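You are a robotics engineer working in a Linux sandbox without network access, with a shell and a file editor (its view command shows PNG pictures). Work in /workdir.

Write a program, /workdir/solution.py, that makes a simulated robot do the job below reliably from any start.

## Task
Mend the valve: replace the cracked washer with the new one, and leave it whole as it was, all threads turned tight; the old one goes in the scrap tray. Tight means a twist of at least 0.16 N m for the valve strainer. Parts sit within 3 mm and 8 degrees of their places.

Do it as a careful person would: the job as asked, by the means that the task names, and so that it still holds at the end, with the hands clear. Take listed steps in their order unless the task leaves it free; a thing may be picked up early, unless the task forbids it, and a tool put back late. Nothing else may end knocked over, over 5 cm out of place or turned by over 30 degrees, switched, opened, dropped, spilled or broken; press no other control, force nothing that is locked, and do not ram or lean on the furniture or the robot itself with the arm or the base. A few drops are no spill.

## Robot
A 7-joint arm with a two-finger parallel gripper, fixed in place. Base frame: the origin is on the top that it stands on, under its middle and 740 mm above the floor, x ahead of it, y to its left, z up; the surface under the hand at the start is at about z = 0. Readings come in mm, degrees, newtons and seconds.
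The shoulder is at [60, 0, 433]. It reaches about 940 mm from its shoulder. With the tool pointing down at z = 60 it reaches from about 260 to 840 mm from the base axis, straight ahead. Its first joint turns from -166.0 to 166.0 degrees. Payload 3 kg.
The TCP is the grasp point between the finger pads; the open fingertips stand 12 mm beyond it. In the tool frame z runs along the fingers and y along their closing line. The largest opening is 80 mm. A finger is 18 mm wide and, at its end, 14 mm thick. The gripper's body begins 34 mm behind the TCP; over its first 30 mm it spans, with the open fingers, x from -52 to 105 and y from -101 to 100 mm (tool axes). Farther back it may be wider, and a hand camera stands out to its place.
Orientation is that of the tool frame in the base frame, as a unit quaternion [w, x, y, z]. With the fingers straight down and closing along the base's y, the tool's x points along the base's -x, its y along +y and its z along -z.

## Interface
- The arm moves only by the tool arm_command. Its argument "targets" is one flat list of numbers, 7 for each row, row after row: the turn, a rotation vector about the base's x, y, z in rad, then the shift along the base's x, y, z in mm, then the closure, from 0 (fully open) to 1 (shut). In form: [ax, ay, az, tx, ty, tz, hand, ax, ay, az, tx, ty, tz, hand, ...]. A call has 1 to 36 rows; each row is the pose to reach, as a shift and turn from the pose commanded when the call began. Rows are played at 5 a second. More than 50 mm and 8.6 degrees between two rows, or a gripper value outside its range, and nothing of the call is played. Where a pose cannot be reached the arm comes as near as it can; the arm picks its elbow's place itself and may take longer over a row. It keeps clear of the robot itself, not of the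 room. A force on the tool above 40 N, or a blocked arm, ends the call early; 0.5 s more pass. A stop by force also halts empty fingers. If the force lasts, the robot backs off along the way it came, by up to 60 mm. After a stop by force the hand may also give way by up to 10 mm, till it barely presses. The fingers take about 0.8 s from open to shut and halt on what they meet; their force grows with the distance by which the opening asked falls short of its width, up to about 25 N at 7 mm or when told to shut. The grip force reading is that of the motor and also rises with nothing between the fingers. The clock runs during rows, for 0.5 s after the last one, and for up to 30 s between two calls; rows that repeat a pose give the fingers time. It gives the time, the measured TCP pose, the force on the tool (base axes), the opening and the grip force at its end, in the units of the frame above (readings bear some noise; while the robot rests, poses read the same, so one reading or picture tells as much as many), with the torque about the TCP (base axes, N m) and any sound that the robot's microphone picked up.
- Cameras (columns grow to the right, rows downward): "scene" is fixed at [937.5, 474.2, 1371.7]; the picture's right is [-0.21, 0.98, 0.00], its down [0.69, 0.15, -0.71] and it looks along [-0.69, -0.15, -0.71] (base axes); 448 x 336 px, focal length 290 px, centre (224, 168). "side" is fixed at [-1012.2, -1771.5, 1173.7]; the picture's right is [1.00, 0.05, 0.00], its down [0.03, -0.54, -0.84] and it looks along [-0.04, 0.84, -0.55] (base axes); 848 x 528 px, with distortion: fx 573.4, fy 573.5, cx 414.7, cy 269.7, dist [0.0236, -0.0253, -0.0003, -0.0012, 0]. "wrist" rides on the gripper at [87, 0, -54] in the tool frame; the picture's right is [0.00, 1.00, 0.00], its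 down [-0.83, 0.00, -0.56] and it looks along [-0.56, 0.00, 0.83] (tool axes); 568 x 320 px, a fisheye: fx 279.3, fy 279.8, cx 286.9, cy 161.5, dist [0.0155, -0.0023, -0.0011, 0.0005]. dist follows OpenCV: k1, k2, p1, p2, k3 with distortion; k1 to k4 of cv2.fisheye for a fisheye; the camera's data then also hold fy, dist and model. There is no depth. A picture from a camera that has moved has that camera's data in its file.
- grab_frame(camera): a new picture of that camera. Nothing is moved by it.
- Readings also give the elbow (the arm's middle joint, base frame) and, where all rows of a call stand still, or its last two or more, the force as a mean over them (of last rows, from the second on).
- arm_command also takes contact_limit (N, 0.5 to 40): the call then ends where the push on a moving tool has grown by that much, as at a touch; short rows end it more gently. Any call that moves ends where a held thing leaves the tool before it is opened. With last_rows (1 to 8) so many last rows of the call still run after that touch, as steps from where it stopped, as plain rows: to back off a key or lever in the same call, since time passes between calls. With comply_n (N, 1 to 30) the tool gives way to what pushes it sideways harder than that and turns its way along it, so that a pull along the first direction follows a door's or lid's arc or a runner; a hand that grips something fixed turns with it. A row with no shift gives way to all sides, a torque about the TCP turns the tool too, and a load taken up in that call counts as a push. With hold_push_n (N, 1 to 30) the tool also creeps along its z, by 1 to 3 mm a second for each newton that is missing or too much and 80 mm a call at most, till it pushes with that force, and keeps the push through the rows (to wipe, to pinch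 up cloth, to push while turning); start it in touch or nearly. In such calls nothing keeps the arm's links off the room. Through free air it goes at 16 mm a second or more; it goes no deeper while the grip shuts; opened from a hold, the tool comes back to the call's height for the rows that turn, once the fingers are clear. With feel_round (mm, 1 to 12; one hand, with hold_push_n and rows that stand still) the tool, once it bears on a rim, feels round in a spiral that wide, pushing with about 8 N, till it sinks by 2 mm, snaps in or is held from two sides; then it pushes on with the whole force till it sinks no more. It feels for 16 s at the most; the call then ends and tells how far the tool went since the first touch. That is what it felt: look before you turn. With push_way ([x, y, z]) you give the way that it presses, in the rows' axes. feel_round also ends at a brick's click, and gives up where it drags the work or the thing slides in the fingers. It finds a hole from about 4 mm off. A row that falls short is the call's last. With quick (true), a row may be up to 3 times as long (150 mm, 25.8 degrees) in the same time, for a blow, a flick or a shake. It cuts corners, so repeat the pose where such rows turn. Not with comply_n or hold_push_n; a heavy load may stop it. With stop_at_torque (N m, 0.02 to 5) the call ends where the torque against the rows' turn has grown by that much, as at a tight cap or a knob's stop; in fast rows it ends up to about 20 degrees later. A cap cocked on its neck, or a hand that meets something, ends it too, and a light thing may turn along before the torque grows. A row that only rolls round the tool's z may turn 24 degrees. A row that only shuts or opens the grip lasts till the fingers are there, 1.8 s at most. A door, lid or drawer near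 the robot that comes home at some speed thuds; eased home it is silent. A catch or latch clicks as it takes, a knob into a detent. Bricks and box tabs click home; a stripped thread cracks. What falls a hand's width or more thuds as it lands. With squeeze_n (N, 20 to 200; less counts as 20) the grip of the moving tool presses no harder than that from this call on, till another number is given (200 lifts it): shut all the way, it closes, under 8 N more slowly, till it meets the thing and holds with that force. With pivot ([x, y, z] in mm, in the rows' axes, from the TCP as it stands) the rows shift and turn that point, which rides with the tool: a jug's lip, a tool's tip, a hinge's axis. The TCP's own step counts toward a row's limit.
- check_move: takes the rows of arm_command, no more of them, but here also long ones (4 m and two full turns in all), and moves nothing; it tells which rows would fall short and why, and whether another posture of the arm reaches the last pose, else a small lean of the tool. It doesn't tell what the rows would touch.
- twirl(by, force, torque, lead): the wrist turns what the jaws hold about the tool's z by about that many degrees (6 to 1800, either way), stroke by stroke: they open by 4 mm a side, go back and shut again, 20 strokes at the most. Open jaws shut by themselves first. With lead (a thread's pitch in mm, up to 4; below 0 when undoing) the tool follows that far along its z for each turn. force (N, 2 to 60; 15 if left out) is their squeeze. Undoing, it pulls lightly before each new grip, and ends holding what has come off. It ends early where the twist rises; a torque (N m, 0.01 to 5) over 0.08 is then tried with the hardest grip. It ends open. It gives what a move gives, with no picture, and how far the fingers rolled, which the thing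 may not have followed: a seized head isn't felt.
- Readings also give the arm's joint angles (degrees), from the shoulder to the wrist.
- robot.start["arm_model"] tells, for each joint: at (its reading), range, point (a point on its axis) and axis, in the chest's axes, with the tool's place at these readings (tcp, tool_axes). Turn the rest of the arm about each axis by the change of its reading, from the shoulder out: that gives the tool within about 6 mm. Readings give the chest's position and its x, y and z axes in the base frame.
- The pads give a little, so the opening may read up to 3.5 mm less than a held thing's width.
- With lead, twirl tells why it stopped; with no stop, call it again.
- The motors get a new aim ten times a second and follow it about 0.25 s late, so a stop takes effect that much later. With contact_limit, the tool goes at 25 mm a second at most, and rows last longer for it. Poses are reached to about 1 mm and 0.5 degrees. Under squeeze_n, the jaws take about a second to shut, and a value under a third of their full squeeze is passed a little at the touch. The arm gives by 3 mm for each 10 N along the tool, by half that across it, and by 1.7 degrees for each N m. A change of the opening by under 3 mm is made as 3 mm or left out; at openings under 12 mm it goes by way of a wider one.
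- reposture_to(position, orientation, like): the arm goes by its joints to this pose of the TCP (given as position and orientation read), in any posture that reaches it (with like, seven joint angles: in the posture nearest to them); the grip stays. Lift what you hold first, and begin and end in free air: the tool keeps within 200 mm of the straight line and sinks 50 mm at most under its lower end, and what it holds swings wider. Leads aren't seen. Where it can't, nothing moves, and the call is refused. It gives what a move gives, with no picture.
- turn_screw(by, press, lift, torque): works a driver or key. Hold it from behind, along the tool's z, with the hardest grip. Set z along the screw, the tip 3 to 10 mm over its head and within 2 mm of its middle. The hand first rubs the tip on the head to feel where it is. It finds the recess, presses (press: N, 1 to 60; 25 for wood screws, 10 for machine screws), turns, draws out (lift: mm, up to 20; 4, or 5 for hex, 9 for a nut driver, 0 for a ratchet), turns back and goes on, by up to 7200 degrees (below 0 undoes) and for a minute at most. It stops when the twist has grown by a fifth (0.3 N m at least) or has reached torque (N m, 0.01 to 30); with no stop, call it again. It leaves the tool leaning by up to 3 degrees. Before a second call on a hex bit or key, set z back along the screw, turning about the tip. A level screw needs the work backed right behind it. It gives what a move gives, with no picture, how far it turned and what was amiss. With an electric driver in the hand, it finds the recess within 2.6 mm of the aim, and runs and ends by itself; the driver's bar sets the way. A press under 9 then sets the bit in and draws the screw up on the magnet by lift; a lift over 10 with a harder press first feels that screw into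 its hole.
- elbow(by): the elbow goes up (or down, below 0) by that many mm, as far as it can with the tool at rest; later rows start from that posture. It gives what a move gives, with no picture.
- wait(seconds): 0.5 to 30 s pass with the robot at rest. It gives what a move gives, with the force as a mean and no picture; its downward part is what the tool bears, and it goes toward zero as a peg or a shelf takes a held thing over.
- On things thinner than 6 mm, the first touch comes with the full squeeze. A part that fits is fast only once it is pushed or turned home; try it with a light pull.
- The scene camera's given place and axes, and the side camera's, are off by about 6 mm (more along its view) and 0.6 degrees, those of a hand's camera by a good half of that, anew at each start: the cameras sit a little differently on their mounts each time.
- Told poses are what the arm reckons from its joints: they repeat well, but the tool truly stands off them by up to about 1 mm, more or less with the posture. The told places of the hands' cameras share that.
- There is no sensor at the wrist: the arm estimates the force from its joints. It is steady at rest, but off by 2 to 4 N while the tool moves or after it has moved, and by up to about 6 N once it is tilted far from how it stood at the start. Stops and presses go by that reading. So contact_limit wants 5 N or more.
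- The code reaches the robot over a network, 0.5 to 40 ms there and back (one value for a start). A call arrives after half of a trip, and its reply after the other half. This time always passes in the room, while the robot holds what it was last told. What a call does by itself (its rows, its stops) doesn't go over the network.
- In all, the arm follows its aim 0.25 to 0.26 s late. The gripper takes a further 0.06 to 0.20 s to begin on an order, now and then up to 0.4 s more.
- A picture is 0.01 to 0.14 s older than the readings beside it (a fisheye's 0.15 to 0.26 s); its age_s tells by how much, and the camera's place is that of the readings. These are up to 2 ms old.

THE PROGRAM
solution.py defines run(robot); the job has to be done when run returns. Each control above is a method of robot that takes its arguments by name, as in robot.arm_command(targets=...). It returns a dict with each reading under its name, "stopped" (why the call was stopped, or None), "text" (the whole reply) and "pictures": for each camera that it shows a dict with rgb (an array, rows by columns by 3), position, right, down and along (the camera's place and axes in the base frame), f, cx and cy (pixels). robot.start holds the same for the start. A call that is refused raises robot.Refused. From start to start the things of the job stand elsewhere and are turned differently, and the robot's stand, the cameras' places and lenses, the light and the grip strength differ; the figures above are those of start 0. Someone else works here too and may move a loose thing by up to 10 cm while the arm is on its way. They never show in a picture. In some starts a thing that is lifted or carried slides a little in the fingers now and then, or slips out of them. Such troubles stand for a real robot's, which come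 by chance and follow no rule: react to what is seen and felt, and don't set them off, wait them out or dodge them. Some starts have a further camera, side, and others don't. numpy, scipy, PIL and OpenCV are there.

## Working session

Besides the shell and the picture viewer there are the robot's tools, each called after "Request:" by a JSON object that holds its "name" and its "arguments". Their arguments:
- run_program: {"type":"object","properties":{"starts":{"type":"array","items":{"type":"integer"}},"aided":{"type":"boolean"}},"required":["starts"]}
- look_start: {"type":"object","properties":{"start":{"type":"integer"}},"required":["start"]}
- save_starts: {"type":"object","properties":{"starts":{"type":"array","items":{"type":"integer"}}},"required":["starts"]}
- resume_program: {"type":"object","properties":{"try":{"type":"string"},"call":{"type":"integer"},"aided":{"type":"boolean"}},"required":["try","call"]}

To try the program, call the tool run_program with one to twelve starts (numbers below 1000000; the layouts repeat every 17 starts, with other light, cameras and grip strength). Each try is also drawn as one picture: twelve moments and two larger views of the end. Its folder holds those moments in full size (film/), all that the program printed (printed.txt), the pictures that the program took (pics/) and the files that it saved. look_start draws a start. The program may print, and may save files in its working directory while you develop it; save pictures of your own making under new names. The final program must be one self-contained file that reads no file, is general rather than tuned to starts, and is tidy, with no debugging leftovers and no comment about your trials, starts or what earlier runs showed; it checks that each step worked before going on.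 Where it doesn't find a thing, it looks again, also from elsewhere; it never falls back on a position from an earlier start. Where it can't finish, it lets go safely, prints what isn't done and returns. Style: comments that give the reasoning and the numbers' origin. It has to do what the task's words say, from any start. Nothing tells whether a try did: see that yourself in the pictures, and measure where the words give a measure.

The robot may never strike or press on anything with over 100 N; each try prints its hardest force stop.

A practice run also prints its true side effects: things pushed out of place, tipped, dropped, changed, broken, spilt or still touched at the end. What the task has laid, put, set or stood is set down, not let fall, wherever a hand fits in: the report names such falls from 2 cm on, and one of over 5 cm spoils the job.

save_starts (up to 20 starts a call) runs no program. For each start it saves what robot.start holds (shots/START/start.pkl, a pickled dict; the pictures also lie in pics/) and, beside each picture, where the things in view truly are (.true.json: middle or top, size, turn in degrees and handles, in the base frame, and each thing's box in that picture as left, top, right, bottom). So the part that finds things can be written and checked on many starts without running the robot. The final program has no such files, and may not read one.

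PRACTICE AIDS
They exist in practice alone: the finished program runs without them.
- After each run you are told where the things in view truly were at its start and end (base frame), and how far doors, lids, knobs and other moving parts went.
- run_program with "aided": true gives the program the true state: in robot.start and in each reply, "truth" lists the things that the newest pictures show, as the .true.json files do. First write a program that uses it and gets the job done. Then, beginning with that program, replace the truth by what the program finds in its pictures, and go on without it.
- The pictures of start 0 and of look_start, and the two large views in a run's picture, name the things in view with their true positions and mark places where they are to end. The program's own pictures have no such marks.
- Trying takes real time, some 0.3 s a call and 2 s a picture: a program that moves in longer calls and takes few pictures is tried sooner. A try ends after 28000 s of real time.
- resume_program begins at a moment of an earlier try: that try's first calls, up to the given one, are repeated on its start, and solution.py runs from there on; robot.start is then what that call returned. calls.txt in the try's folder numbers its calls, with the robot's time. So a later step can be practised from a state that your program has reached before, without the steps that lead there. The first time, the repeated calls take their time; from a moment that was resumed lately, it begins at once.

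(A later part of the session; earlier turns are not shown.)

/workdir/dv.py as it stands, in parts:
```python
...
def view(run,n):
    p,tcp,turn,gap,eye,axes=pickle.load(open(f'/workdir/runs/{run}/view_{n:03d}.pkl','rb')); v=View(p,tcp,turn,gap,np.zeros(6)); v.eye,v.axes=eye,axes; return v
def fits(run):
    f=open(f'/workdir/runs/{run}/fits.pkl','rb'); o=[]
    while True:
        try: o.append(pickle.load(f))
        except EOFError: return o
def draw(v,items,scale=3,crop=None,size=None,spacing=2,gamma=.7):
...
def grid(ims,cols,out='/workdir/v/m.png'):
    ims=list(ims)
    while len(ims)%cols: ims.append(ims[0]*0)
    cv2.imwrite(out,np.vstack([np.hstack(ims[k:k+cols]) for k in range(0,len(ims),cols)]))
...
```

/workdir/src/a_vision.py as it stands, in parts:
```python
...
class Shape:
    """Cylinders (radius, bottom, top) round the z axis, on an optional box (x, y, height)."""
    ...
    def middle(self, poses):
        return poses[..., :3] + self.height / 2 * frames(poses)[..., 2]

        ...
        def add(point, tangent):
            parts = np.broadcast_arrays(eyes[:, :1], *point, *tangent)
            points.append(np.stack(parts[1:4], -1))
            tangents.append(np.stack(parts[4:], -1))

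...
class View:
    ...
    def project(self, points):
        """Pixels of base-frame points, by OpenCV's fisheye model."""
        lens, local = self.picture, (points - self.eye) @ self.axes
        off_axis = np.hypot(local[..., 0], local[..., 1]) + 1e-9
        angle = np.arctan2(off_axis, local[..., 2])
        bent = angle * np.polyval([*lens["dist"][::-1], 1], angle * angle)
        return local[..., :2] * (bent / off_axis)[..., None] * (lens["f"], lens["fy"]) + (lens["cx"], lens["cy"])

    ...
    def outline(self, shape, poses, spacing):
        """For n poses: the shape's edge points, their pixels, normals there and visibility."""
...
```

```bash
cd /workdir && sed -n 331,800p src/d_job.py; cat sl.sh build.py ed.py
```

```text
                break
            log("MISS", part.name, loud=True)  #dev
            hand.feel_to(over[2] + 5, step=5, force=10)
        else:
            self.park(part)
            raise Mishap(f"the {part.name} didn't go over the stem")
        hand.move(at(hand.aim, CLEAR + 12), step=15)

    def unscrew(self):
        """Turns the strainer back, stroke by stroke, till a light pull lifts it."""
        hand, strainer, axis = self.hand, self.strainer, self.hand.aim
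        for _ in range(10):
            hand.move(at(axis, hand.aim[2]), (-50, 0, 0), swing=20)
            hand.grip(strainer, strainer.width)
            hand.move(hand.aim + LEAD * 210 / 360 * UP, (160, 0, 0))
            if strainer.pose[2] > strainer.seat + 5:
                start = hand.aim
                if hand.try_move(start + 12 * UP, step=2, contact_limit=8):
                    return
                hand.move(start)
            hand.open(strainer.width + 14)
        raise Mishap("the strainer doesn't come off")

    def screw(self, seated):
        """Runs the strainer down its three turns of thread and tightens it."""
        hand, strainer = self.hand, self.strainer
        # Long strokes stop short of the seat, since the loose valve would turn along at 0.5 N m.
        for stroke in range(5):
            if stroke:
                hand.move(at(seated, hand.aim[2]), (130, 0, 0), swing=20)
                hand.grip(strainer, strainer.width)
            sink = LEAD * (hand.attitude[0] + 70) / 360
            free = hand.try_move(hand.aim - sink * UP, (-70, 0, 0), stop_at_torque=0.35)
            hand.open(strainer.width + 14)
            if not free:
                break
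        # 0.3 N m is the 0.16 asked for plus the reading's error. It is tight for sure once that
        # torque comes again without the fingers rolling any farther.
        for _ in range(6):
            hand.move(seated, (60, 0, 0))
            reply = hand.twirl(by=500, force=20, lead=LEAD, torque=0.3)
            if "torque asked" in reply["text"] and abs(reply["fingers rolled"]) < 30:
                return
        raise CannotFinish("the strainer doesn't come tight")

    # The steps.

    def transfer(self, part, deliver, arrived):
        """Brings a part to its place, until a look at it shows that it has arrived."""
        hand, delivered = self.hand, False
        for _ in range(10):
            log("=====", part.name, deliver.__name__)  #dev
            try:
                if not hand.part:
                    self.locate(part)
                    if delivered and arrived(part):
                        return
                    delivered, good = False, False
                    good = self.pick(part)
                if good:
                    deliver(part)
                    delivered = True
                else:
                    self.park(part)
                    delivered = deliver == self.park
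            except Mishap as mishap:
                print(f"Trying again: {mishap}.")
                log("MISHAP", mishap)  #dev
                self.back_off()
        raise CannotFinish(f"the {part.name} didn't get to its place")

    def back_off(self):
        hand = self.hand
        if not hand.part and hand.closure == 1:
            hand.open(max(hand.gap + 12, 30))  # empty fingers may have shut on the stem
        hand.try_move(at(hand.aim, max(hand.aim[2] + 10, CLEAR + 12)), hand.coordinates()[3:], step=15)

    def parked(self, part):
        return part not in self.stack and part.tilt < 30

    def scrapped(self, part):
        return apart(part.pose, self.tray.pose) < 35

    def seated(self, part):
        return part in self.stack and abs(part.pose[2] - self.valve.pose[2] - part.seat) < 2 and part.tilt < 6

    def steps(self):
        """In the leaflet's order: what each does, its part, how it is delivered and how checked."""
        return [("take off the strainer", self.strainer, self.park, self.parked),
                ("take off the spring", self.spring, self.park, self.parked),
                ("take off the poppet", self.poppet, self.park, self.parked),
                ("scrap the cracked washer", self.old_washer, self.scrap, self.scrapped),
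                ("fit the new washer", self.new_washer, self.fit, self.seated),
                ("refit the poppet", self.poppet, self.fit, self.seated),
                ("refit the spring", self.spring, self.fit, self.seated),
                ("screw the strainer tight", self.strainer, self.fit, self.seated)]

    def withdraw(self):
        """Sets down what the hand still holds, and takes the hand clear."""
        try:
            if self.hand.part:
                self.park(self.hand.part)
        except Mishap as mishap:
            print(f"While letting go: {mishap}.")
        self.back_off()
        self.hand.try_move(at(self.hand.aim, 300))


LEAD = 2


def run(robot):
    job = Job(robot)
    steps = job.steps()
    try:
        job.survey()
        while steps:
            job.transfer(*steps[0][1:])
            del steps[0]
        print("The valve is mended.")
    except (CannotFinish, Mishap, robot.Refused) as trouble:
        print(f"Stopped: {trouble}. Not done: {', '.join(step[0] for step in steps)}.")
        log("STOPPED", trouble)  #dev
    job.withdraw()
grep -E "^(FIT|=====|plan|MISS|MISHAP|STOP|calib)" runs/$1/log.txt | awk '{k=$1 $2 $3 $4; if ($1=="FIT") k=$1 $2 $3; if (k!=p) print; p=k}' | cut -c1-150
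import sys,glob,re
mode=sys.argv[1] if len(sys.argv)>1 else 'dev'
s=''.join(open(f).read() for f in sorted(glob.glob('/workdir/src/[a-d]_*.py')))
if mode=='final': s=''.join(l for l in s.splitlines(True) if not l.rstrip().endswith('#dev'))
else:
    s+=open('/workdir/src/z_dev.py').read()
    for f in sys.argv[2:]: s+=open(f).read()
open('/workdir/solution.py','w').write(s); compile(s,'solution.py','exec'); print(len(s.splitlines()),'lines')
def sub(f,*pairs):
    f='/workdir/src/'+f; s=open(f).read()
    for a,b in zip(pairs[::2],pairs[1::2]):
        assert s.count(a)==1,(f,a,s.count(a)); s=s.replace(a,b)
    open(f,'w').write(s)
def between(f,a,b,new):
    f='/workdir/src/'+f; s=open(f).read(); i=s.index(a); j=s.index(b,i+1) if b else len(s); open(f,'w').write(s[:i]+new+s[j:])
```

```bash
cd /workdir && awk '/===== new washer/{p=1} p' runs/013_start2/log.txt | cut -c1-230 | head -90
```

```text
===== new washer fit
plan new washer 0.0 [145.31 646.25  16.74] (30, 0, 0) 33 True
move [169.5  318.43 160.  ] [50  0  0] 
   t 235.9 p [169.4, 318.6, 159.9] F [-0.4, 0.3, 1.6] Tz -0.16 gap 44.5 j [ 49   7  18 166 -16   8 -38] 
move [145.31 646.25 160.  ] [30  0  0] 
   t 238.4 p [145.1, 647.0, 159.4] F [-0.4, -1.0, -0.7] Tz -0.06 gap 44.5 j [ 69  41  15 102 -16  39 -21] 
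move [145.31 646.25  67.74] [30  0  0] 
   t 239.7 p [144.9, 646.7, 67.8] F [-1.2, 0.4, 1.3] Tz 0.11 gap 44.5 j [ 71  53  12  97 -18  32 -19] 
   t 240.7 p [145.4, 646.7, 67.9] F [-0.6, 0.4, 0.9] Tz 0.18 gap 44.5 j [ 71  53  12  97 -18  32 -19] 
LOOK 25 cpu 14.46 drift [0.09 0.45 0.16]
FIT 25 new washer 0.94 [143.09 645.82   3.3 ] tilt 0.12 red [-2.22 -0.43  1.56]
plan new washer 0.0 [143.09 645.84  18.3 ] (30, 0, 0) 33 True
open 43
   t 242.1 p [145.4, 646.7, 67.9] F [-0.7, 0.4, 0.8] Tz 0.18 gap 44.5 j [ 71  53  12  97 -18  32 -19] 
move [143.09 645.84  67.77] [30  0  0] 
   t 242.8 p [143.4, 645.7, 67.5] F [0.0, 0.0, 0.8] Tz 0.07 gap 44.5 j [ 71  53  12  98 -18  32 -19] 
move [143.09 645.84  18.3 ] [30  0  0] {'contact_limit': 8}
   t 245.9 p [142.8, 645.8, 17.9] F [-0.4, 0.0, 0.4] Tz 0.19 gap 44.5 j [ 72  60  11  93 -19  29 -18] 
open 0
   t 247.6 p [142.8, 645.8, 18.0] F [-0.5, 0.2, 0.4] Tz 0.14 gap 28.6 j [ 72  60  11  93 -19  29 -18] 
move [143.09 645.84  38.3 ] [30  0  0] {'contact_limit': 10}
   t 249.1 p [143.0, 645.8, 38.1] F [-0.9, -0.9, 0.1] Tz 0.03 gap 28.6 j [ 72  56  10  95 -18  30 -19] 
move [143.09 645.84 166.  ] [30  0  0] 
   t 250.4 p [143.1, 645.2, 165.4] F [0.2, 0.0, 0.4] Tz 0.07 gap 28.6 j [ 69  40  15 103 -15  39 -21] 
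move [242.6  482.65 162.7 ] [30.    0.1   0.13] 
   t 252.2 p [242.5, 482.0, 162.8] F [-0.6, -0.2, 0.7] Tz -0.06 gap 28.6 j [ 55  24  13 133 -12  24 -22] 
   t 253.2 p [242.3, 482.5, 162.6] F [-0.5, -0.3, 0.8] Tz -0.05 gap 28.6 j [ 55  24  12 133 -12  24 -21] 
LOOK 26 cpu 14.94 drift [-0.3  -0.15 -0.1 ]
FIT 26 held new washer 0.74 [241.85 485.54 146.28] tilt 0.51 [-3.08 -0.1   1.63] [ 0. -3.]
FIT 26 valve 0.74 [242.58 482.87  -0.14] tilt 0.0 grey [-0.    0.28  0.  ]
move [242.98 479.97 143.71] [30.    0.4   0.12] 
   t 254.8 p [243.0, 479.5, 143.2] F [0.1, 0.1, 0.4] Tz 0.08 gap 28.6 j [ 56  27  11 133 -14  22 -20] 
move [242.98 479.97 134.71] [30.    0.4   0.12] {'contact_limit': 5}
   t 256.6 p [243.2, 480.0, 138.9] F [0.1, 0.6, -0.2] Tz 0.24 gap 28.6 j [ 57  27  11 133 -14  21 -20] ["stopped in row 6: the force on the tool changed by as much as was asked; the commanded pose now lies on the row's line, as fa
move [242.98 479.97 134.71] [30.    0.4   0.12] {'contact_limit': 5}
   t 257.7 p [243.2, 480.0, 138.9] F [0.1, 0.5, -0.1] Tz 0.26 gap 28.6 j [ 57  27  11 133 -14  21 -20] ["stopped in row 3: the force on the tool changed by as much as was asked; the commanded pose now lies on the row's line, as fa
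MISS new washer
move [242.98 479.97 148.71] [30.    0.4   0.12] {'contact_limit': 10}
   t 258.6 p [243.3, 480.0, 148.6] F [1.3, 0.7, 0.6] Tz -0.03 gap 28.6 j [ 56  26  11 133 -14  22 -20] 
move [242.98 479.97 164.35] [30.    0.4   0.12] 
   t 259.4 p [243.4, 480.6, 164.3] F [-0.7, -0.7, 0.3] Tz 0.04 gap 28.6 j [ 55  24  13 133 -12  24 -21] 
   t 260.4 p [243.1, 480.3, 164.2] F [-1.1, 0.0, 0.0] Tz 0.09 gap 28.6 j [ 55  24  13 133 -12  24 -21] 
LOOK 27 cpu 15.24 drift [ 0.12  0.33 -0.15]
FIT 27 held new washer 0.76 [242.72 483.31 147.15] tilt 0.13 [-0.13 -0.06  0.7 ] [0. 0.]
FIT 27 valve 0.78 [242.84 482.86  -0.38] tilt 0.0 grey [ 0.26 -0.01 -0.23]
move [243.21 479.89 144.18] [30.    0.6   0.19] 
   t 262.2 p [243.0, 480.2, 144.1] F [-0.8, 0.0, 0.8] Tz 0.06 gap 28.6 j [ 56  27  11 133 -14  22 -20] 
move [243.21 479.89 135.18] [30.    0.6   0.19] {'contact_limit': 5}
   t 264.1 p [243.4, 480.5, 139.0] F [-0.4, -0.1, 1.1] Tz 0.11 gap 28.6 j [ 56  28  11 132 -14  22 -20] ["stopped in row 7: the force on the tool changed by as much as was asked; the commanded pose now lies on the row's line, as f
move [243.21 479.89 135.18] [30.    0.6   0.19] {'contact_limit': 5}
   t 265.2 p [243.4, 480.4, 139.0] F [0.1, -0.1, 1.6] Tz 0.03 gap 28.6 j [ 56  28  11 132 -14  22 -20] ["stopped in row 3: the force on the tool changed by as much as was asked; the commanded pose now lies on the row's line, as fa
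MISS new washer
move [243.21 479.89 149.18] [30.    0.6   0.19] {'contact_limit': 10}
   t 266.4 p [243.1, 479.9, 148.9] F [-0.4, 0.4, 1.3] Tz -0.06 gap 28.6 j [ 56  26  12 133 -14  23 -20] 
move [243.21 479.89 165.06] [30.    0.6   0.19] 
   t 267.1 p [243.0, 479.6, 164.6] F [-0.1, 1.1, -0.6] Tz -0.02 gap 28.6 j [ 55  24  13 133 -13  25 -21] 
   t 268.2 p [243.0, 479.7, 164.5] F [-0.2, 1.1, -0.6] Tz -0.03 gap 28.6 j [ 55  24  13 133 -13  25 -21] 
LOOK 28 cpu 15.6 drift [-0.21 -0.19 -0.56]
FIT 28 held new washer 0.75 [242.72 482.76 148.13] tilt 0.47 [-0.03 -0.11 -0.68] [0. 0.]
FIT 28 valve 0.78 [242.9  482.59  -0.15] tilt 0.0 grey [ 0.06 -0.27  0.23]
move [243.3  478.77 143.76] [30.    0.94  0.21] 
   t 270.0 p [243.4, 478.8, 144.0] F [-0.8, -0.1, 0.2] Tz 0.26 gap 28.6 j [ 56  27  12 133 -14  22 -20] 
move [243.3  478.77 134.76] [30.    0.94  0.21] {'contact_limit': 5}
   t 271.9 p [243.5, 478.9, 138.9] F [-1.7, -0.3, 0.2] Tz 0.12 gap 28.6 j [ 56  28  11 132 -15  22 -20] ["stopped in row 7: the force on the tool changed by as much as was asked; the commanded pose now lies on the row's line, as f
move [243.3  478.77 134.76] [30.    0.94  0.21] {'contact_limit': 5}
   t 273.0 p [243.5, 478.8, 138.9] F [-0.8, -0.2, -0.2] Tz 0.05 gap 28.6 j [ 56  28  11 132 -15  22 -20] ["stopped in row 3: the force on the tool changed by as much as was asked; the commanded pose now lies on the row's line, as 
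MISS new washer
move [243.3  478.77 148.76] [30.    0.94  0.21] {'contact_limit': 10}
   t 273.9 p [243.3, 478.7, 148.8] F [-0.4, -0.9, 0.0] Tz -0.02 gap 28.6 j [ 55  26  12 133 -14  23 -20] 
move [243.15 479.66 164.39] [30.    0.94  0.21] 
   t 274.7 p [243.0, 479.7, 164.1] F [0.2, 1.4, 0.1] Tz 0.07 gap 28.6 j [ 55  24  13 133 -13  25 -21] 
   t 275.7 p [243.0, 479.7, 164.1] F [0.2, 1.4, 0.0] Tz 0.07 gap 28.6 j [ 55  24  13 133 -13  25 -21] 
LOOK 29 cpu 15.95 drift [-0.15  0.04 -0.29]
FIT 29 held new washer 0.75 [242.67 482.52 147.55] tilt 0.23 [0.12 0.1  0.16] [0. 0.]
FIT 29 valve 0.77 [242.61 482.65  -0.28] tilt 0.0 grey [-0.28  0.06 -0.13]
move [242.82 480.78 143.77] [30.    1.08  0.25] 
   t 277.5 p [242.9, 481.0, 143.8] F [-0.4, -0.6, 0.5] Tz -0.05 gap 28.6 j [ 56  27  12 132 -15  23 -20] 
move [242.82 480.78 134.77] [30.    1.08  0.25] {'contact_limit': 5}
   t 279.3 p [243.0, 481.1, 138.9] F [-0.3, -0.6, 0.1] Tz 0.18 gap 28.6 j [ 56  28  12 132 -15  22 -19] ["stopped in row 6: the force on the tool changed by as much as was asked; the commanded pose now lies on the row's line, as f
move [242.82 480.78 134.77] [30.    1.08  0.25] {'contact_limit': 5}
   t 280.4 p [243.1, 481.1, 138.9] F [-0.4, -1.1, 0.5] Tz 0.16 gap 28.6 j [ 56  28  12 132 -15  22 -19] ["stopped in row 3: the force on the tool changed by as much as was asked; the commanded pose now lies on the row's line, as f
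MISS new washer
move [242.82 480.78 148.77] [30.    1.08  0.25] {'contact_limit': 10}
   t 281.3 p [242.6, 480.7, 148.5] F [-0.5, -0.5, -0.3] Tz -0.02 gap 28.6 j [ 55  26  12 132 -14  23 -20] 
move [242.96 479.9  164.56] [30.    1.08  0.25] 
   t 282.1 p [243.2, 479.1, 164.7] F [-0.6, 0.0, -0.4] Tz 0.12 gap 28.6 j [ 54  24  13 133 -13  25 -20] 
   t 283.1 p [243.2, 479.2, 164.7] F [0.1, 0.2, -0.4] Tz 0.06 gap 28.6 j [ 54  24  13 133 -13  25 -20] 
LOOK 30 cpu 16.3 drift [ 0.24 -0.7   0.14]
FIT 30 held new washer 0.74 [242.79 481.97 148.1 ] tilt 0.46 [0.04 0.08 0.05] [0. 0.]
FIT 30 valve 0.77 [242.62 482.65  -0.29] tilt 0.0 grey [ 0.01 -0.   -0.02]
```

```bash
cd /workdir && cat dv.py; ls runs/013_start2 | head -20; cat runs/013_start2/printed.txt | tail -30
```

```text
import pickle,glob,numpy as np,cv2,time,sys,os
for f in sorted(glob.glob('/workdir/src/[a-d]_*.py')): exec(compile(''.join(l if not l.rstrip().endswith('#dev') else '\n' for l in open(f)),f,'exec'))
np.set_printoptions(precision=2,suppress=True,linewidth=170)
def view(run,n):
    p,tcp,turn,gap,eye,axes=pickle.load(open(f'/workdir/runs/{run}/view_{n:03d}.pkl','rb')); v=View(p,tcp,turn,gap,np.zeros(6)); v.eye,v.axes=eye,axes; return v
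def fits(run):
    f=open(f'/workdir/runs/{run}/fits.pkl','rb'); o=[]
    while True:
        try: o.append(pickle.load(f))
        except EOFError: return o
def draw(v,items,scale=3,crop=None,size=None,spacing=2,gamma=.7):
    im=(255*(v.rgb[:,:,::-1]/255)**gamma).astype(np.uint8); pts=[]
    for sh,po in items:
        _,px,_,seen=v.outline(sh,po[None],spacing); pts.append(px[0][seen[0]])
    if size:
        c=(pts[-1].min(0)+pts[-1].max(0))/2 if pts and len(pts[-1]) else np.array([284,190]); crop=(int(c[0]-size[0]/2),int(c[1]-size[1]/2),*size)
    pts=np.concatenate(pts) if pts else np.zeros((0,2))
    x,y,w,h=crop or (0,0,568,320)
    im=cv2.warpAffine(im,np.array([[scale,0,-x*scale],[0,scale,-y*scale]],float),(int(w*scale),int(h*scale)),flags=cv2.INTER_CUBIC)
    for q in pts: cv2.circle(im,tuple(int(round(k*16)) for k in (q-(x,y))*scale),10,(0,255,0),-1,cv2.LINE_AA,4)
    return im
def grid(ims,cols,out='/workdir/v/m.png'):
    ims=list(ims)
    while len(ims)%cols: ims.append(ims[0]*0)
    cv2.imwrite(out,np.vstack([np.hstack(ims[k:k+cols]) for k in range(0,len(ims),cols)]))
def mapim(run):
    c,ps,e=pickle.load(open(f'/workdir/runs/{run}/map.pkl','rb')); im=np.full((450,450,3),255,np.uint8); o=ps[0][:2]
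    px=lambda p:(int(225-(p[1]-o[1])/2),int(225-(p[0]-o[0])/2))
    for p in c[np.argsort(c[:,2])]: cv2.circle(im,px(p),2,(200,200,200) if p[2]<1 else (255-min(255,int(p[2])),0,min(255,int(p[2]))),-1)
    for p,r in zip(ps,(28,33,27)): cv2.circle(im,px(p),r,(0,160,0),1)
    cv2.circle(im,px((60,0)),170,(0,200,200),1); cv2.circle(im,px((60,0)),300,(0,200,200),1)
    for n,name,cy,box,pose,sc in fits(run):
        if name in('strainer','spring','poppet') and sc>.45: cv2.circle(im,px(pose),int(cy[0][0]/2),(0,0,0),1)
    cv2.putText(im,run,(3,14),0,.5,(0,0,0)); return cv2.rectangle(im,(0,0),(449,449),(0,0,0))
if __name__=='__main__':
    if sys.argv[1]=='map': grid([mapim(r) for r in sys.argv[2:]],min(4,len(sys.argv)-2))
    else:
        run=sys.argv[2]; F=fits(run); ims=[]
        for n in map(int,sys.argv[3:]):
            its=[(Shape(cy,box),po) for k,name,cy,box,po,sc in F if k==n]
            im=draw(view(run,n),its,3,size=(130,150)) if sys.argv[1]=='z' else draw(view(run,n),its,1.3,spacing=4)
            ims.append(cv2.putText(im,str(n),(3,20),0,.7,(0,0,255),2))
        grid(ims,min(len(ims),4 if sys.argv[1]=='z' else 2))
calls.txt
film
film.png
fits.pkl
log.txt
map.pkl
pics
printed.txt
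solution.py
view_000.pkl
view_001.pkl
view_002.pkl
view_003.pkl
view_004.pkl
view_005.pkl
view_006.pkl
view_007.pkl
view_008.pkl
view_009.pkl
view_010.pkl
257.7 MISS new washer
265.2 MISS new washer
273.0 MISS new washer
280.4 MISS new washer
288.0 MISS new washer
295.7 MISS new washer
303.5 MISS new washer
The valve is mended.
```

```bash
cd /workdir && cat > t13.py <<'E'
from dv import *
ims=[]
for run,n in (('013_start2',27),('013_start2',30),('013_start4',None),('013_start3',None)):
    F=fits(run)
    if n is None: n=[k for k,name,*_ in F if name=='held new washer'][0]
    its=[(Shape(cy,box),po) for k,name,cy,box,po,sc in F if k==n and name.startswith('held')]
    v=view(run,n)
    ims.append(draw(v,its,4,size=(120,110)))
    _,px,_,seen=v.outline(its[0][0],its[0][1][None],2); p=px[0][seen[0]]; c=(p.min(0)+p.max(0))/2
    ims.append(draw(v,[],4,crop=(int(c[0]-60),int(c[1]-55),120,110)))
grid(ims[0::2]+ims[1::2],4)
E
python t13.py; sh sl.sh 013_start3 | awk '/===== new washer/{p=1} p' | head -100
```

```text
===== new washer fit
plan new washer 0.0 [592.63 255.9   17.52] (30, 0, 0) 33 True
FIT 26 new washer 0.94 [594.02 256.22   3.56] tilt 0.09 red [1.39 0.33 1.04]
plan new washer 0.02 [594.02 256.23  18.56] (30, 0, 0) 33 True
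FIT 27 held new washer 0.74 [453.6  155.77 146.25] tilt 0.65 [-1.68  0.39  1.43] [ 0.  -1.5]
FIT 27 valve 0.76 [453.27 154.67   0.  ] tilt 0.0 grey [-0.14  0.42 -0.21]
MISS new washer
FIT 28 held new washer 0.8 [454.38 155.47 146.69] tilt 0.98 [-1.5  -0.02  1.25] [ 0.  -1.5]
FIT 28 valve 0.77 [453.19 154.52  -0.2 ] tilt 0.0 grey [-0.07 -0.16 -0.2 ]
MISS new washer
FIT 29 held new washer 0.8 [453.3  154.52 147.76] tilt 0.3 [-0.03 -0.12 -0.04] [0. 0.]
FIT 29 valve 0.76 [453.19 154.48  -0.15] tilt 0.0 grey [-0.01 -0.03  0.05]
MISS new washer
FIT 30 held new washer 0.8 [453.44 154.74 147.83] tilt 0.15 [-0.04 -0.34  0.11] [0. 0.]
FIT 30 valve 0.79 [453.39 154.38  -0.17] tilt 0.0 grey [ 0.2  -0.1  -0.02]
MISS new washer
FIT 31 held new washer 0.8 [452.65 154.4  147.7 ] tilt 0.27 [-0.06  0.03  0.13] [0. 0.]
FIT 31 valve 0.74 [453.24 154.59  -0.32] tilt 0.0 grey [-0.15  0.21 -0.15]
MISS new washer
FIT 32 held new washer 0.79 [453.14 154.9  147.77] tilt 0.13 [-0.09  0.03 -0.39] [0. 0.]
FIT 32 valve 0.78 [453.32 154.54  -0.28] tilt 0.0 grey [ 0.08 -0.05  0.04]
MISS new washer
FIT 33 held new washer 0.79 [453.14 154.86 147.42] tilt 0.27 [0.08 0.2  0.05] [0. 0.]
FIT 33 valve 0.78 [453.36 154.51  -0.26] tilt 0.0 grey [ 0.04 -0.02  0.02]
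MISS new washer
FIT 34 held new washer 0.78 [452.97 154.12 148.07] tilt 0.45 [-0.    0.32 -0.35] [0. 0.]
FIT 34 valve 0.8 [453.26 154.8   -0.09] tilt 0.0 grey [-0.1   0.29  0.17]
===== new washer fit
plan new washer 0.81 [454.79 156.58  90.47] (30, 0, 0) 33 True
FIT 35 valve 0.65 [455.21 156.11  -1.63] tilt 0.0 grey [ 1.95  1.31 -1.54]
FIT 35 new washer 0.7 [453.61 153.95  74.4 ] tilt 0.31 red [-1.16 -2.67 -1.07]
===== poppet fit
plan poppet 0.21 [482.86 408.31  17.35] (40, 0, 0) 17 True
FIT 36 poppet 0.74 [482.71 408.14  -0.35] tilt 0.07 brass [-0.15 -0.16 -0.1 ]
plan poppet 0.34 [482.72 408.15  17.25] (40, 0, 0) 17 True
FIT 37 held poppet 0.82 [455.48 156.32 144.48] tilt 0.16 [-0.5   0.1   4.17] [0. 0.]
FIT 37 valve 0.71 [453.13 154.22   0.21] tilt 0.0 grey [-2.08 -1.9   1.84]
===== poppet fit
plan poppet 0.2 [453.32 154.33 103.08] (30, 0, 0) 17 True
FIT 38 valve 0.64 [453.2  154.27   0.04] tilt 0.0 grey [ 0.08  0.05 -0.18]
FIT 38 poppet 0.69 [452.88 153.86  84.98] tilt 0.06 brass [-0.4  -0.46 -0.5 ]
===== spring fit
plan spring 0.18 [512.38 349.72  17.9 ] (30, 0, 0) 14 True
FIT 39 spring 0.65 [512.27 349.18  -0.18] tilt 0.19 grey [-0.14 -0.54 -0.08]
plan spring 0.35 [512.23 349.22  17.82] (30, 0, 0) 14 True
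MISHAP the spring isn't in the fingers
===== spring fit
plan spring 0.35 [511.91 349.26 139.22] (30, 0, 0) 14 True
FIT 40 spring 0.62 [526.25 344.69   6.51] tilt 90.05 grey [  14.3    -4.53 -114.7 ]
plan spring 20.28 [506.21 352.7   16.34] (-60, -20, 0) 14 False
MISHAP the spring isn't in the fingers
===== spring fit
plan spring 0.3 [510.45 343.89  47.21] (30, 0, 0) 14 False
FIT 41 spring 0.17 [506.59 336.84   6.5 ] tilt 90.01 grey [ -6.29 -12.75 -22.71]
FIT 42 valve 0.23 [576.46 246.28  -0.51] tilt 0.0 blue [123.25  92.01  -0.55]
FIT 42 dish 0.93 [594.45 256.31  -2.68] tilt 0.0 blue [ 1.82  0.42 -1.2 ]
FIT 42 spring 0.72 [625.89 507.34   6.47] tilt 89.85 grey [113.01 157.74 -22.73]
plan spring 28.22 [645.75 498.95  16.33] (120, -20, 0) 14 False
FIT 43 spring 0.44 [611.5  490.13   6.57] tilt 89.78 grey [-14.39 -17.2    0.09]
plan spring 24.49 [605.64 471.48  15.45] (30, -10, 0) 14 False
MISHAP the spring isn't in the fingers
===== spring fit
plan spring 24.49 [605.62 471.49  15.45] (30, -10, 0) 14 False
FIT 44 spring 0.51 [608.85 479.7    6.6 ] tilt 90.13 grey [ -2.63 -10.44   0.03]
plan spring 22.15 [611.18 479.02  16.4 ] (-60, -20, 0) 14 False
MISHAP the spring isn't in the fingers
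===== spring fit
plan spring 22.18 [611.08 478.71  16.4 ] (-60, -20, 0) 14 False
FIT 45 spring 0.15 [602.98 469.94   6.5 ] tilt 89.99 grey [-5.77 -9.45 -0.1 ]
FIT 46 dish 0.22 [674.13 341.65   0.14] tilt 0.0 grey [79.68 85.34  2.82]
FIT 46 spring 0.76 [712.41 643.51   6.49] tilt 89.85 grey [103.66 164.11  -0.11]
plan spring 29.05 [714.77 642.89  16.34] (-70, -20, 0) 14 False
MISHAP the arm was stopped on its way
===== spring fit
plan spring 29.05 [714.77 642.89  16.34] (-70, -20, 0) 14 False
MISHAP the arm was stopped on its way
===== spring fit
plan spring 29.05 [714.77 642.89  16.34] (-70, -20, 0) 14 False
MISHAP the arm was stopped on its way
===== spring fit
plan spring 29.05 [714.77 642.89  16.34] (-70, -20, 0) 14 False
MISHAP the arm was stopped on its way
===== spring fit
plan spring 29.05 [714.77 642.89  16.34] (-70, -20, 0) 14 False
MISHAP the arm was stopped on its way
===== spring fit
plan spring 29.05 [714.77 642.89  16.34] (-70, -20, 0) 14 False
MISHAP the arm was stopped on its way
STOPPED the spring didn't get to its place
```

View /workdir/v/m.png

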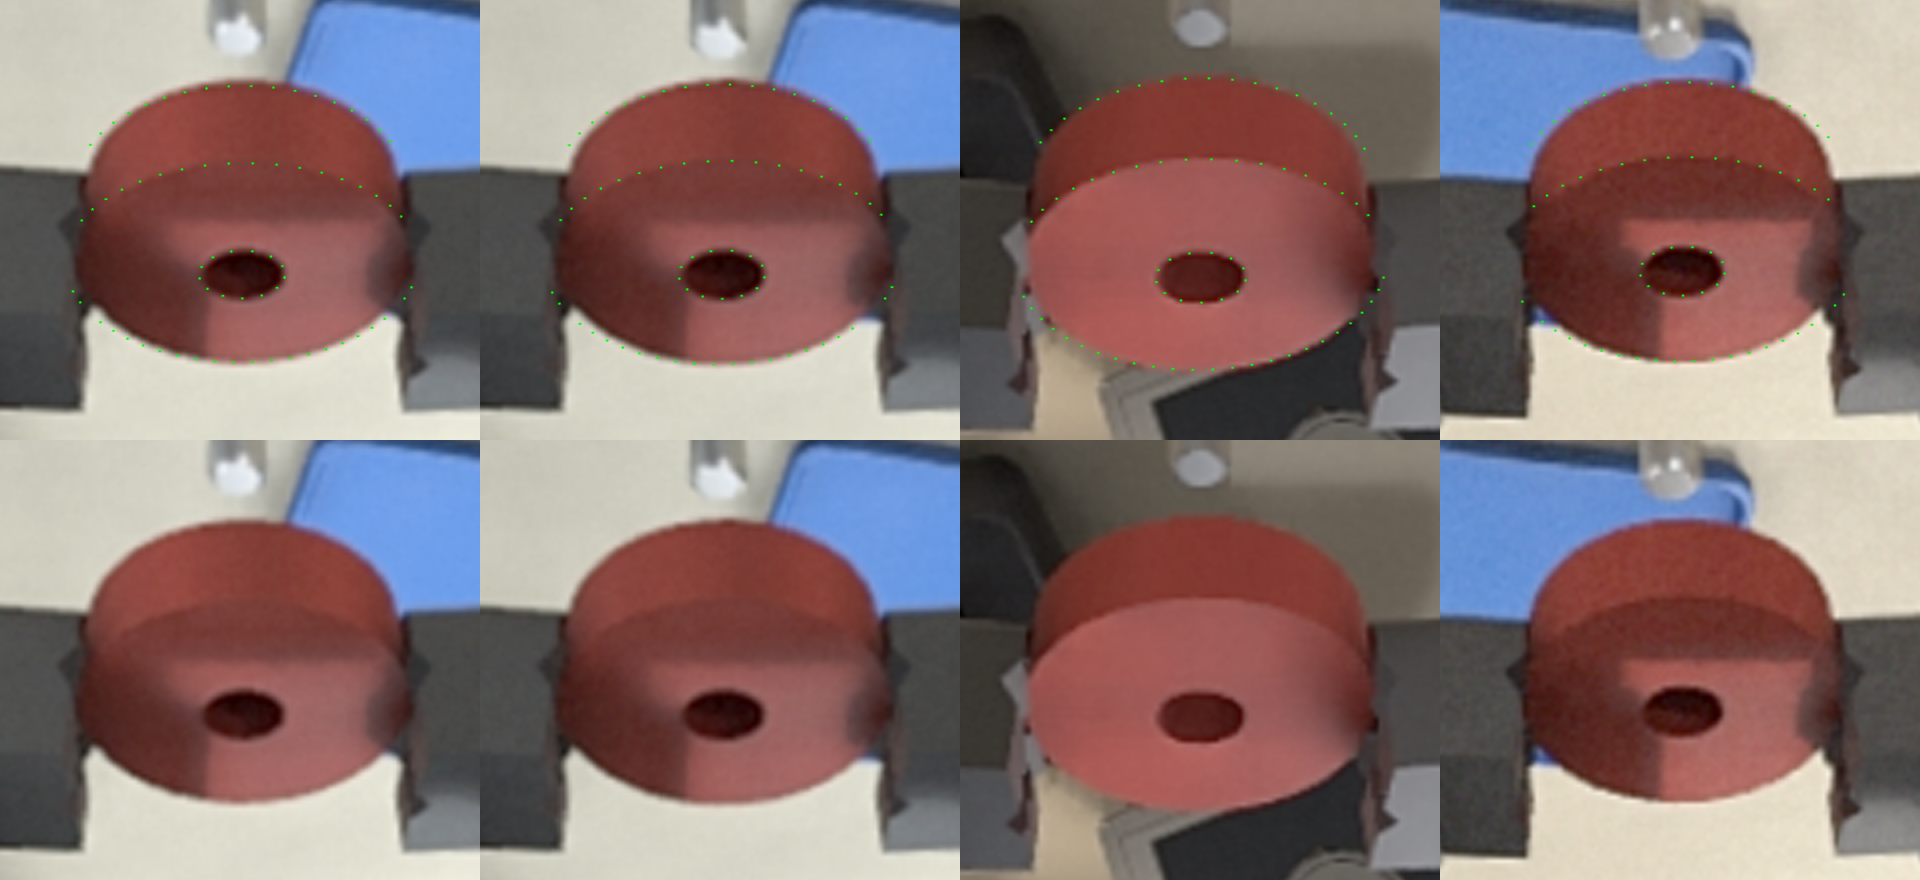

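```bash
cd /workdir && awk '/===== spring fit/{p=1} p' runs/013_start3/log.txt | cut -c1-200 | head -62; grep -n "squeeze\|def grip" -A3 aided.py | head -30
```

```text
===== spring fit
plan spring 0.18 [512.38 349.72  17.9 ] (30, 0, 0) 14 True
move [512.39 349.72 160.  ] [30  0  0] 
   t 370.5 p [512.2, 350.3, 160.6] F [0.7, 0.8, 0.2] Tz 0.13 gap 29.1 j [ 92  50 -55 117  59  47 -67] 
move [512.39 349.72  68.9 ] [30  0  0] 
   t 371.6 p [512.4, 350.0, 69.0] F [-0.7, 1.6, -1.2] Tz 0.16 gap 29.1 j [ 85  59 -45 112  68  41 -71] 
   t 372.6 p [512.2, 350.0, 68.9] F [-0.3, 1.8, -0.6] Tz 0.12 gap 29.1 j [ 85  59 -45 112  68  41 -71] 
LOOK 39 cpu 20.29 drift [-0.19  0.28  0.  ]
FIT 39 spring 0.65 [512.27 349.18  -0.18] tilt 0.19 grey [-0.14 -0.54 -0.08]
plan spring 0.35 [512.23 349.22  17.82] (30, 0, 0) 14 True
open 24
   t 374.2 p [512.2, 350.0, 68.8] F [-0.4, 1.8, -0.6] Tz 0.12 gap 24.2 j [ 85  59 -45 112  68  41 -71] 
move [512.23 349.22  68.9 ] [30  0  0] 
   t 375.0 p [512.2, 349.0, 69.1] F [-0.9, 1.8, -0.9] Tz 0.08 gap 24.2 j [ 85  59 -45 112  68  41 -71] 
move [512.23 349.22  17.82] [30  0  0] {'contact_limit': 8}
   t 378.1 p [512.5, 348.7, 18.1] F [0.8, 2.0, -0.1] Tz 0.2 gap 24.2 j [ 82  65 -41 107  72  39 -73] 
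open 0
   t 379.3 p [512.5, 348.7, 18.0] F [0.9, 1.9, -0.1] Tz 0.2 gap 12.8 j [ 82  65 -41 107  72  39 -73] 
move [512.23 349.22  37.82] [30  0  0] {'contact_limit': 10}
   t 380.8 p [512.3, 349.1, 38.0] F [0.3, 1.7, -0.5] Tz -0.13 gap 12.8 j [ 83  63 -42 109  70  40 -72] 
move [512.23 349.22 166.18] [30  0  0] 
   t 381.9 p [511.8, 348.9, 139.4] F [-0.6, 1.2, -0.3] Tz 0.04 gap 0.0 j [ 91  52 -53 116  62  46 -68] ['stopped in row 4: the held thing left the tool; the commanded pose is now the measured one']
MISHAP the spring isn't in the fingers
open 30
   t 383.1 p [511.8, 349.2, 139.3] F [0.0, 2.1, -1.7] Tz 0.17 gap 30.1 j [ 91  52 -53 116  62  46 -68] 
move [511.8 348.9 160. ] [29.73 -0.13  0.19] 
   t 384.1 p [511.3, 348.6, 159.7] F [1.3, 1.7, -0.8] Tz -0.11 gap 30.1 j [ 92  50 -55 118  60  46 -67] 
===== spring fit
plan spring 0.35 [511.91 349.26 139.22] (30, 0, 0) 14 True
move [511.92 349.25 190.22] [30  0  0] 
   t 384.9 p [512.1, 349.3, 190.5] F [0.5, 1.8, 0.2] Tz -0.07 gap 30.1 j [ 95  47 -59 118  57  49 -66] 
   t 385.9 p [512.1, 349.4, 190.2] F [0.7, 1.5, -0.1] Tz -0.05 gap 30.1 j [ 95  47 -59 118  57  49 -66] 
LOOK 40 cpu 20.82 drift [ 0.18  0.15 -0.02]
FIT 40 spring 0.62 [526.25 344.69   6.51] tilt 90.05 grey [  14.3    -4.53 -114.7 ]
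plan spring 20.28 [506.21 352.7   16.34] (-60, -20, 0) 14 False
open 24
   t 387.6 p [512.1, 349.4, 190.2] F [-0.4, 1.5, -0.5] Tz -0.14 gap 24.0 j [ 95  47 -58 118  57  49 -66] 
move [506.21 352.7  190.21] [-60 -20   0] 
   t 391.0 p [505.9, 352.4, 190.2] F [1.1, 3.1, 0.7] Tz -0.08 gap 24.0 j [112  64 -68 124  68  40  26] 
move [506.21 352.7   16.34] [-60 -20   0] {'contact_limit': 8}
   t 398.7 p [506.1, 352.5, 47.6] F [0.6, 2.6, 0.6] Tz 0.11 gap 24.0 j [102  75 -52 113  80  30  23] 
   t 400.9 p [505.7, 352.2, 15.9] F [0.6, 2.2, -0.2] Tz 0.1 gap 24.0 j [100  79 -49 110  82  29  23] 
open 0
   t 402.0 p [505.6, 352.2, 16.0] F [0.6, 2.1, -0.1] Tz 0.1 gap 12.0 j [100  78 -49 110  82  29  23] 
move [506.21 352.7   36.34] [-60 -20   0] {'contact_limit': 10}
   t 403.6 p [506.4, 352.1, 36.1] F [0.0, 2.9, -1.4] Tz -0.03 gap 12.0 j [101  76 -51 112  81  30  23] 
move [506.21 352.7  160.  ] [-60 -20   0] 
   t 405.0 p [505.7, 352.3, 160.5] F [-0.3, 2.0, -0.1] Tz -0.1 gap 12.0 j [110  65 -64 122  70  37  25] 
move [513.7  350.55 160.  ] [30. 50.  0.] 
   t 409.0 p [513.7, 350.6, 160.3] F [-0.8, 0.8, -0.2] Tz 0.27 gap 12.0 j [ 78  71 -51  74  22  98 -41] 
move [513.7  350.55  53.19] [30. 50.  0.] 
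   t 410.3 p [513.3, 350.9, 53.1] F [1.8, 1.9, 0.7] Tz 0.13 gap 0.0 j [ 73  82 -46  64  26  94 -37] ['stopped in row 4: the held thing left the tool; the commanded pose is now the measured one']
MISHAP the spring isn't in the fingers
open 30
   t 411.7 p [513.3, 350.9, 53.1] F [2.2, 1.7, 0.3] Tz 0.11 gap 30.1 j [ 73  82 -46  64  26  94 -37] 
move [513.3 350.9 160. ] [29.81 49.99 -0.3 ] 
   t 413.8 p [512.4, 350.5, 159.8] F [1.2, 1.1, -0.8] Tz -0.04 gap 30.1 j [ 78  71 -51  74  21  98 -41] 
===== spring fit
plan spring 0.3 [510.45 343.89  47.21] (30, 0, 0) 14 False
move [511.26 345.79 160.  ] [30  0  0] 
   t 416.1 p [511.7, 346.4, 159.8] F [-0.6, 1.9, 0.4] Tz -0.06 gap 30.1 j [ 87  45 -49 119  53  41 -64] 
move [511.26 345.79  97.48] [30  0  0] 
53:    def grip(s,gap):
54-        s.closure=1-gap/80
55-        return s.take(s.robot.arm_command(targets=[0,0,0,0,0,0,s.closure]*2),f'grip {gap}')
56-    def look(s,tag):
```

```bash
cd /workdir && grep -B7 -A1 "MISHAP" runs/013_start4/log.txt | cut -c1-200;  sh sl.sh 013_start4 | grep -A4 MISHAP
```

```text
   t 273.8 p [585.9, -13.8, 69.6] F [-0.5, 0.0, 0.9] Tz -0.16 gap 26.8 j [ 25  42 -21 124  43  21 -60] 
move [585.96 -13.85  17.27] [30  0  0] {'contact_limit': 8}
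   t 277.1 p [586.1, -14.5, 16.8] F [0.8, 0.0, 0.2] Tz 0.09 gap 26.8 j [ 20  50 -16 119  46  17 -63] 
open 0
   t 278.3 p [586.1, -14.5, 16.9] F [1.0, -0.2, 0.2] Tz 0.09 gap 16.1 j [ 20  50 -16 119  46  17 -63] 
move [585.96 -13.85  37.27] [30  0  0] {'contact_limit': 10}
   t 279.7 p [586.3, -14.2, 37.2] F [1.7, 0.4, 1.0] Tz -0.12 gap 0.0 j [ 22  47 -17 121  44  18 -62] ['stopped in row 5: the held thing left the tool; the commanded pose is now the measured one']
MISHAP the poppet isn't in the fingers
open 30
--
   t 292.6 p [586.9, -13.5, 17.1] F [1.1, 1.7, 0.8] Tz 0.08 gap 27.0 j [ 20  50 -16 119  45  17 -62] 
open 0
   t 293.8 p [586.9, -13.4, 17.2] F [1.2, 1.6, 0.5] Tz 0.1 gap 15.8 j [ 20  50 -16 119  45  17 -62] 
move [586.89 -12.92  37.27] [30  0  0] {'contact_limit': 10}
   t 295.3 p [587.0, -13.1, 36.8] F [0.2, 0.4, 0.1] Tz -0.08 gap 15.8 j [ 22  47 -17 121  44  18 -61] 
move [586.89 -12.92 168.  ] [30  0  0] 
   t 296.7 p [587.0, -13.3, 168.3] F [0.6, 0.9, 1.6] Tz -0.1 gap 0.0 j [ 34  29 -32 130  32  29 -52] ['heard: thud', 'stopped in row 4: the held thing left the tool; the commanded pose is now the meas
MISHAP the poppet isn't in the fingers
open 30
--
move [579.59 -12.82 221.12] [ 30 -20   0] 
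   t 303.7 p [579.8, -12.5, 221.1] F [1.5, 2.4, 1.3] Tz -0.18 gap 45.0 j [ 22  16 -19 139  60  16 -81] 
move [579.59 -12.82  16.19] [ 30 -20   0] {'contact_limit': 8}
   t 311.4 p [579.8, -12.4, 79.2] F [0.0, 2.4, 1.5] Tz -0.02 gap 45.0 j [  13   39   -8  124   97   12 -116] 
   t 315.2 p [579.3, -12.7, 16.1] F [0.5, 1.0, 1.6] Tz 0.01 gap 45.0 j [  13   49   -8  117  108   14 -127] 
open 0
   t 316.5 p [579.3, -12.6, 16.1] F [0.7, 1.2, 0.8] Tz -0.03 gap 0.0 j [  13   49   -8  117  108   14 -127] 
MISHAP the poppet isn't in the fingers
open 30
MISHAP the poppet isn't in the fingers
===== poppet fit
plan poppet 0.1 [586.48 -14.14  37.58] (30, 0, 0) 17 True
FIT 29 poppet 0.77 [586.85 -12.94  -0.33] tilt 0.19 brass [  0.38   1.22 -20.31]
plan poppet 0.04 [586.89 -12.92  17.27] (30, 0, 0) 17 True
MISHAP the poppet isn't in the fingers
===== poppet fit
plan poppet 0.04 [587.21 -13.23 168.37] (30, 0, 0) 17 True
FIT 30 poppet 0.84 [580.82 -12.16  15.75] tilt 179.93 brass [  -6.35    1.1  -135.02]
plan poppet 72.15 [579.59 -12.82  16.19] (30, -20, 0) 35.0 False
MISHAP the poppet isn't in the fingers
===== poppet fit
plan poppet 72.15 [579.42 -12.52  16.19] (30, -20, 0) 35.0 False
FIT 31 poppet 0.43 [602.43   3.37  15.86] tilt 179.84 brass [21.78 15.21  0.11]
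FIT 32 valve 0.71 [480.98 183.31  -0.68] tilt 0.0 grey [-0.3   1.91 -0.66]
```

```bash
cd /workdir && sh sl.sh 013_start4 | awk '/FIT 30 poppet/{p=1} p' | head -24; grep "FIT 3[01] poppet" runs/013_start4/log.txt; python dv.py z 013_start4 29 30 31 33
```

```text
FIT 30 poppet 0.84 [580.82 -12.16  15.75] tilt 179.93 brass [  -6.35    1.1  -135.02]
plan poppet 72.15 [579.59 -12.82  16.19] (30, -20, 0) 35.0 False
MISHAP the poppet isn't in the fingers
===== poppet fit
plan poppet 72.15 [579.42 -12.52  16.19] (30, -20, 0) 35.0 False
FIT 31 poppet 0.43 [602.43   3.37  15.86] tilt 179.84 brass [21.78 15.21  0.11]
FIT 32 valve 0.71 [480.98 183.31  -0.68] tilt 0.0 grey [-0.3   1.91 -0.66]
FIT 32 dish 0.93 [295.77 229.34  -0.08] tilt 0.0 blue [ 1.8  -7.34  2.  ]
FIT 32 scrap tray 0.96 [652.54 270.72  -1.74] tilt 0.0 dark [ 1.55  2.59 -0.4 ]
FIT 32 poppet 0.83 [608.35   5.69  16.27] tilt 127.06 brass [27.7  17.53  0.52]
plan poppet 59.85 [612.89   7.64  16.88] (20, 40, 0) 35.0 False
FIT 33 poppet 0.73 [614.97   8.11  -0.34] tilt 0.17 brass [  6.62   2.42 -16.61]
plan poppet 0.28 [615.     8.09  17.26] (30, 0, 0) 17 True
FIT 34 held poppet 0.84 [480.64 183.25 147.97] tilt 0.34 [ 0.44  0.11 -0.32] [0. 0.]
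FIT 34 valve 0.82 [480.83 181.21  -0.3 ] tilt 0.0 grey [-0.15 -2.1   0.38]
===== poppet fit
plan poppet 0.24 [480.52 181.18 102.37] (30, 0, 0) 17 True
FIT 35 valve 0.71 [481.03 181.3   -0.02] tilt 0.0 grey [0.2  0.09 0.28]
FIT 35 poppet 0.65 [480.76 181.54  84.77] tilt 0.07 brass [0.22 0.29 0.  ]
===== spring fit
plan spring 0.04 [586.23  61.26  17.83] (30, 0, 0) 14 True
FIT 36 spring 0.61 [586.28  60.95  -0.28] tilt 0.26 grey [ 0.12 -0.25 -0.11]
plan spring 0.42 [586.28  61.03  17.72] (30, 0, 0) 14 True
FIT 37 held spring 0.55 [481.73 182.43 147.32] tilt 0.5 [-1.36 -0.01  0.6 ] [ 0.  -1.5]
FIT 30 poppet 0.84 [580.82 -12.16  15.75] tilt 179.93 brass [  -6.35    1.1  -135.02]
FIT 31 poppet 0.43 [602.43   3.37  15.86] tilt 179.84 brass [21.78 15.21  0.11]
```

View /workdir/v/m.png

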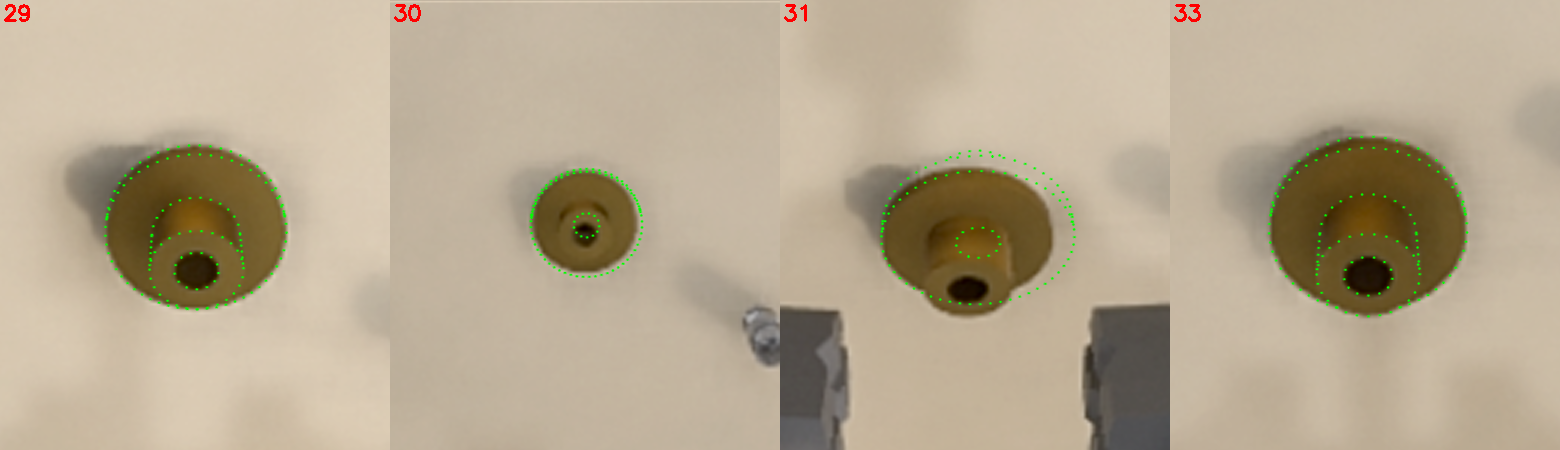

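```bash
cd /workdir && cat > t14.py <<'E'
from dv import *
ims=[]
for run in ('012_start0','012_start1','013_start2','013_start3','013_start4','013_start5'):
    F=fits(run); done=set()
    for k,name,cy,box,po,sc in F:
        if 'spring' in name and k not in done and sc>.4:
            done.add(k); v=view(run,k); sh=Shape(cy,box)
            c=v.project(sh.middle(po))
            im=draw(v,[],2.5,crop=(int(c[0]-38),int(c[1]-42),76,84)); cv2.putText(im,f'{run[-1]}:{k} {sc:.2f}',(2,14),0,.5,(0,0,255),1); ims.append(im)
grid(ims,9)
E
python t14.py; grep -B1 -E "^LOOK 4[0-6]" runs/013_start3/log.txt | cut -c1-40
```

```text
   t 385.9 p [512.1, 349.4, 190.2] F [0.
LOOK 40 cpu 20.82 drift [ 0.18  0.15 -0.
--
   t 418.1 p [511.0, 346.4, 97.3] F [-0.
LOOK 41 cpu 21.83 drift [-0.26  0.61 -0.
--
   t 420.9 p [512.6, 349.4, 240.1] F [0.
LOOK 42 cpu 22.02 drift [-0.28 -0.19  0.
--
   t 431.7 p [637.1, 501.9, 63.5] F [-0.
LOOK 43 cpu 26.66 drift [ 0.22 -0.63 -0.
--
   t 450.4 p [608.0, 478.6, 63.4] F [-1.
LOOK 44 cpu 28.01 drift [ 0.09 -0.08 -0.
--
   t 469.9 p [620.3, 475.6, 63.7] F [0.7
LOOK 45 cpu 29.27 drift [ 0.14 -0.08  0.
--
   t 476.4 p [609.0, 480.3, 239.4] F [0.
LOOK 46 cpu 29.46 drift [ 0.25  0.91 -0.
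```

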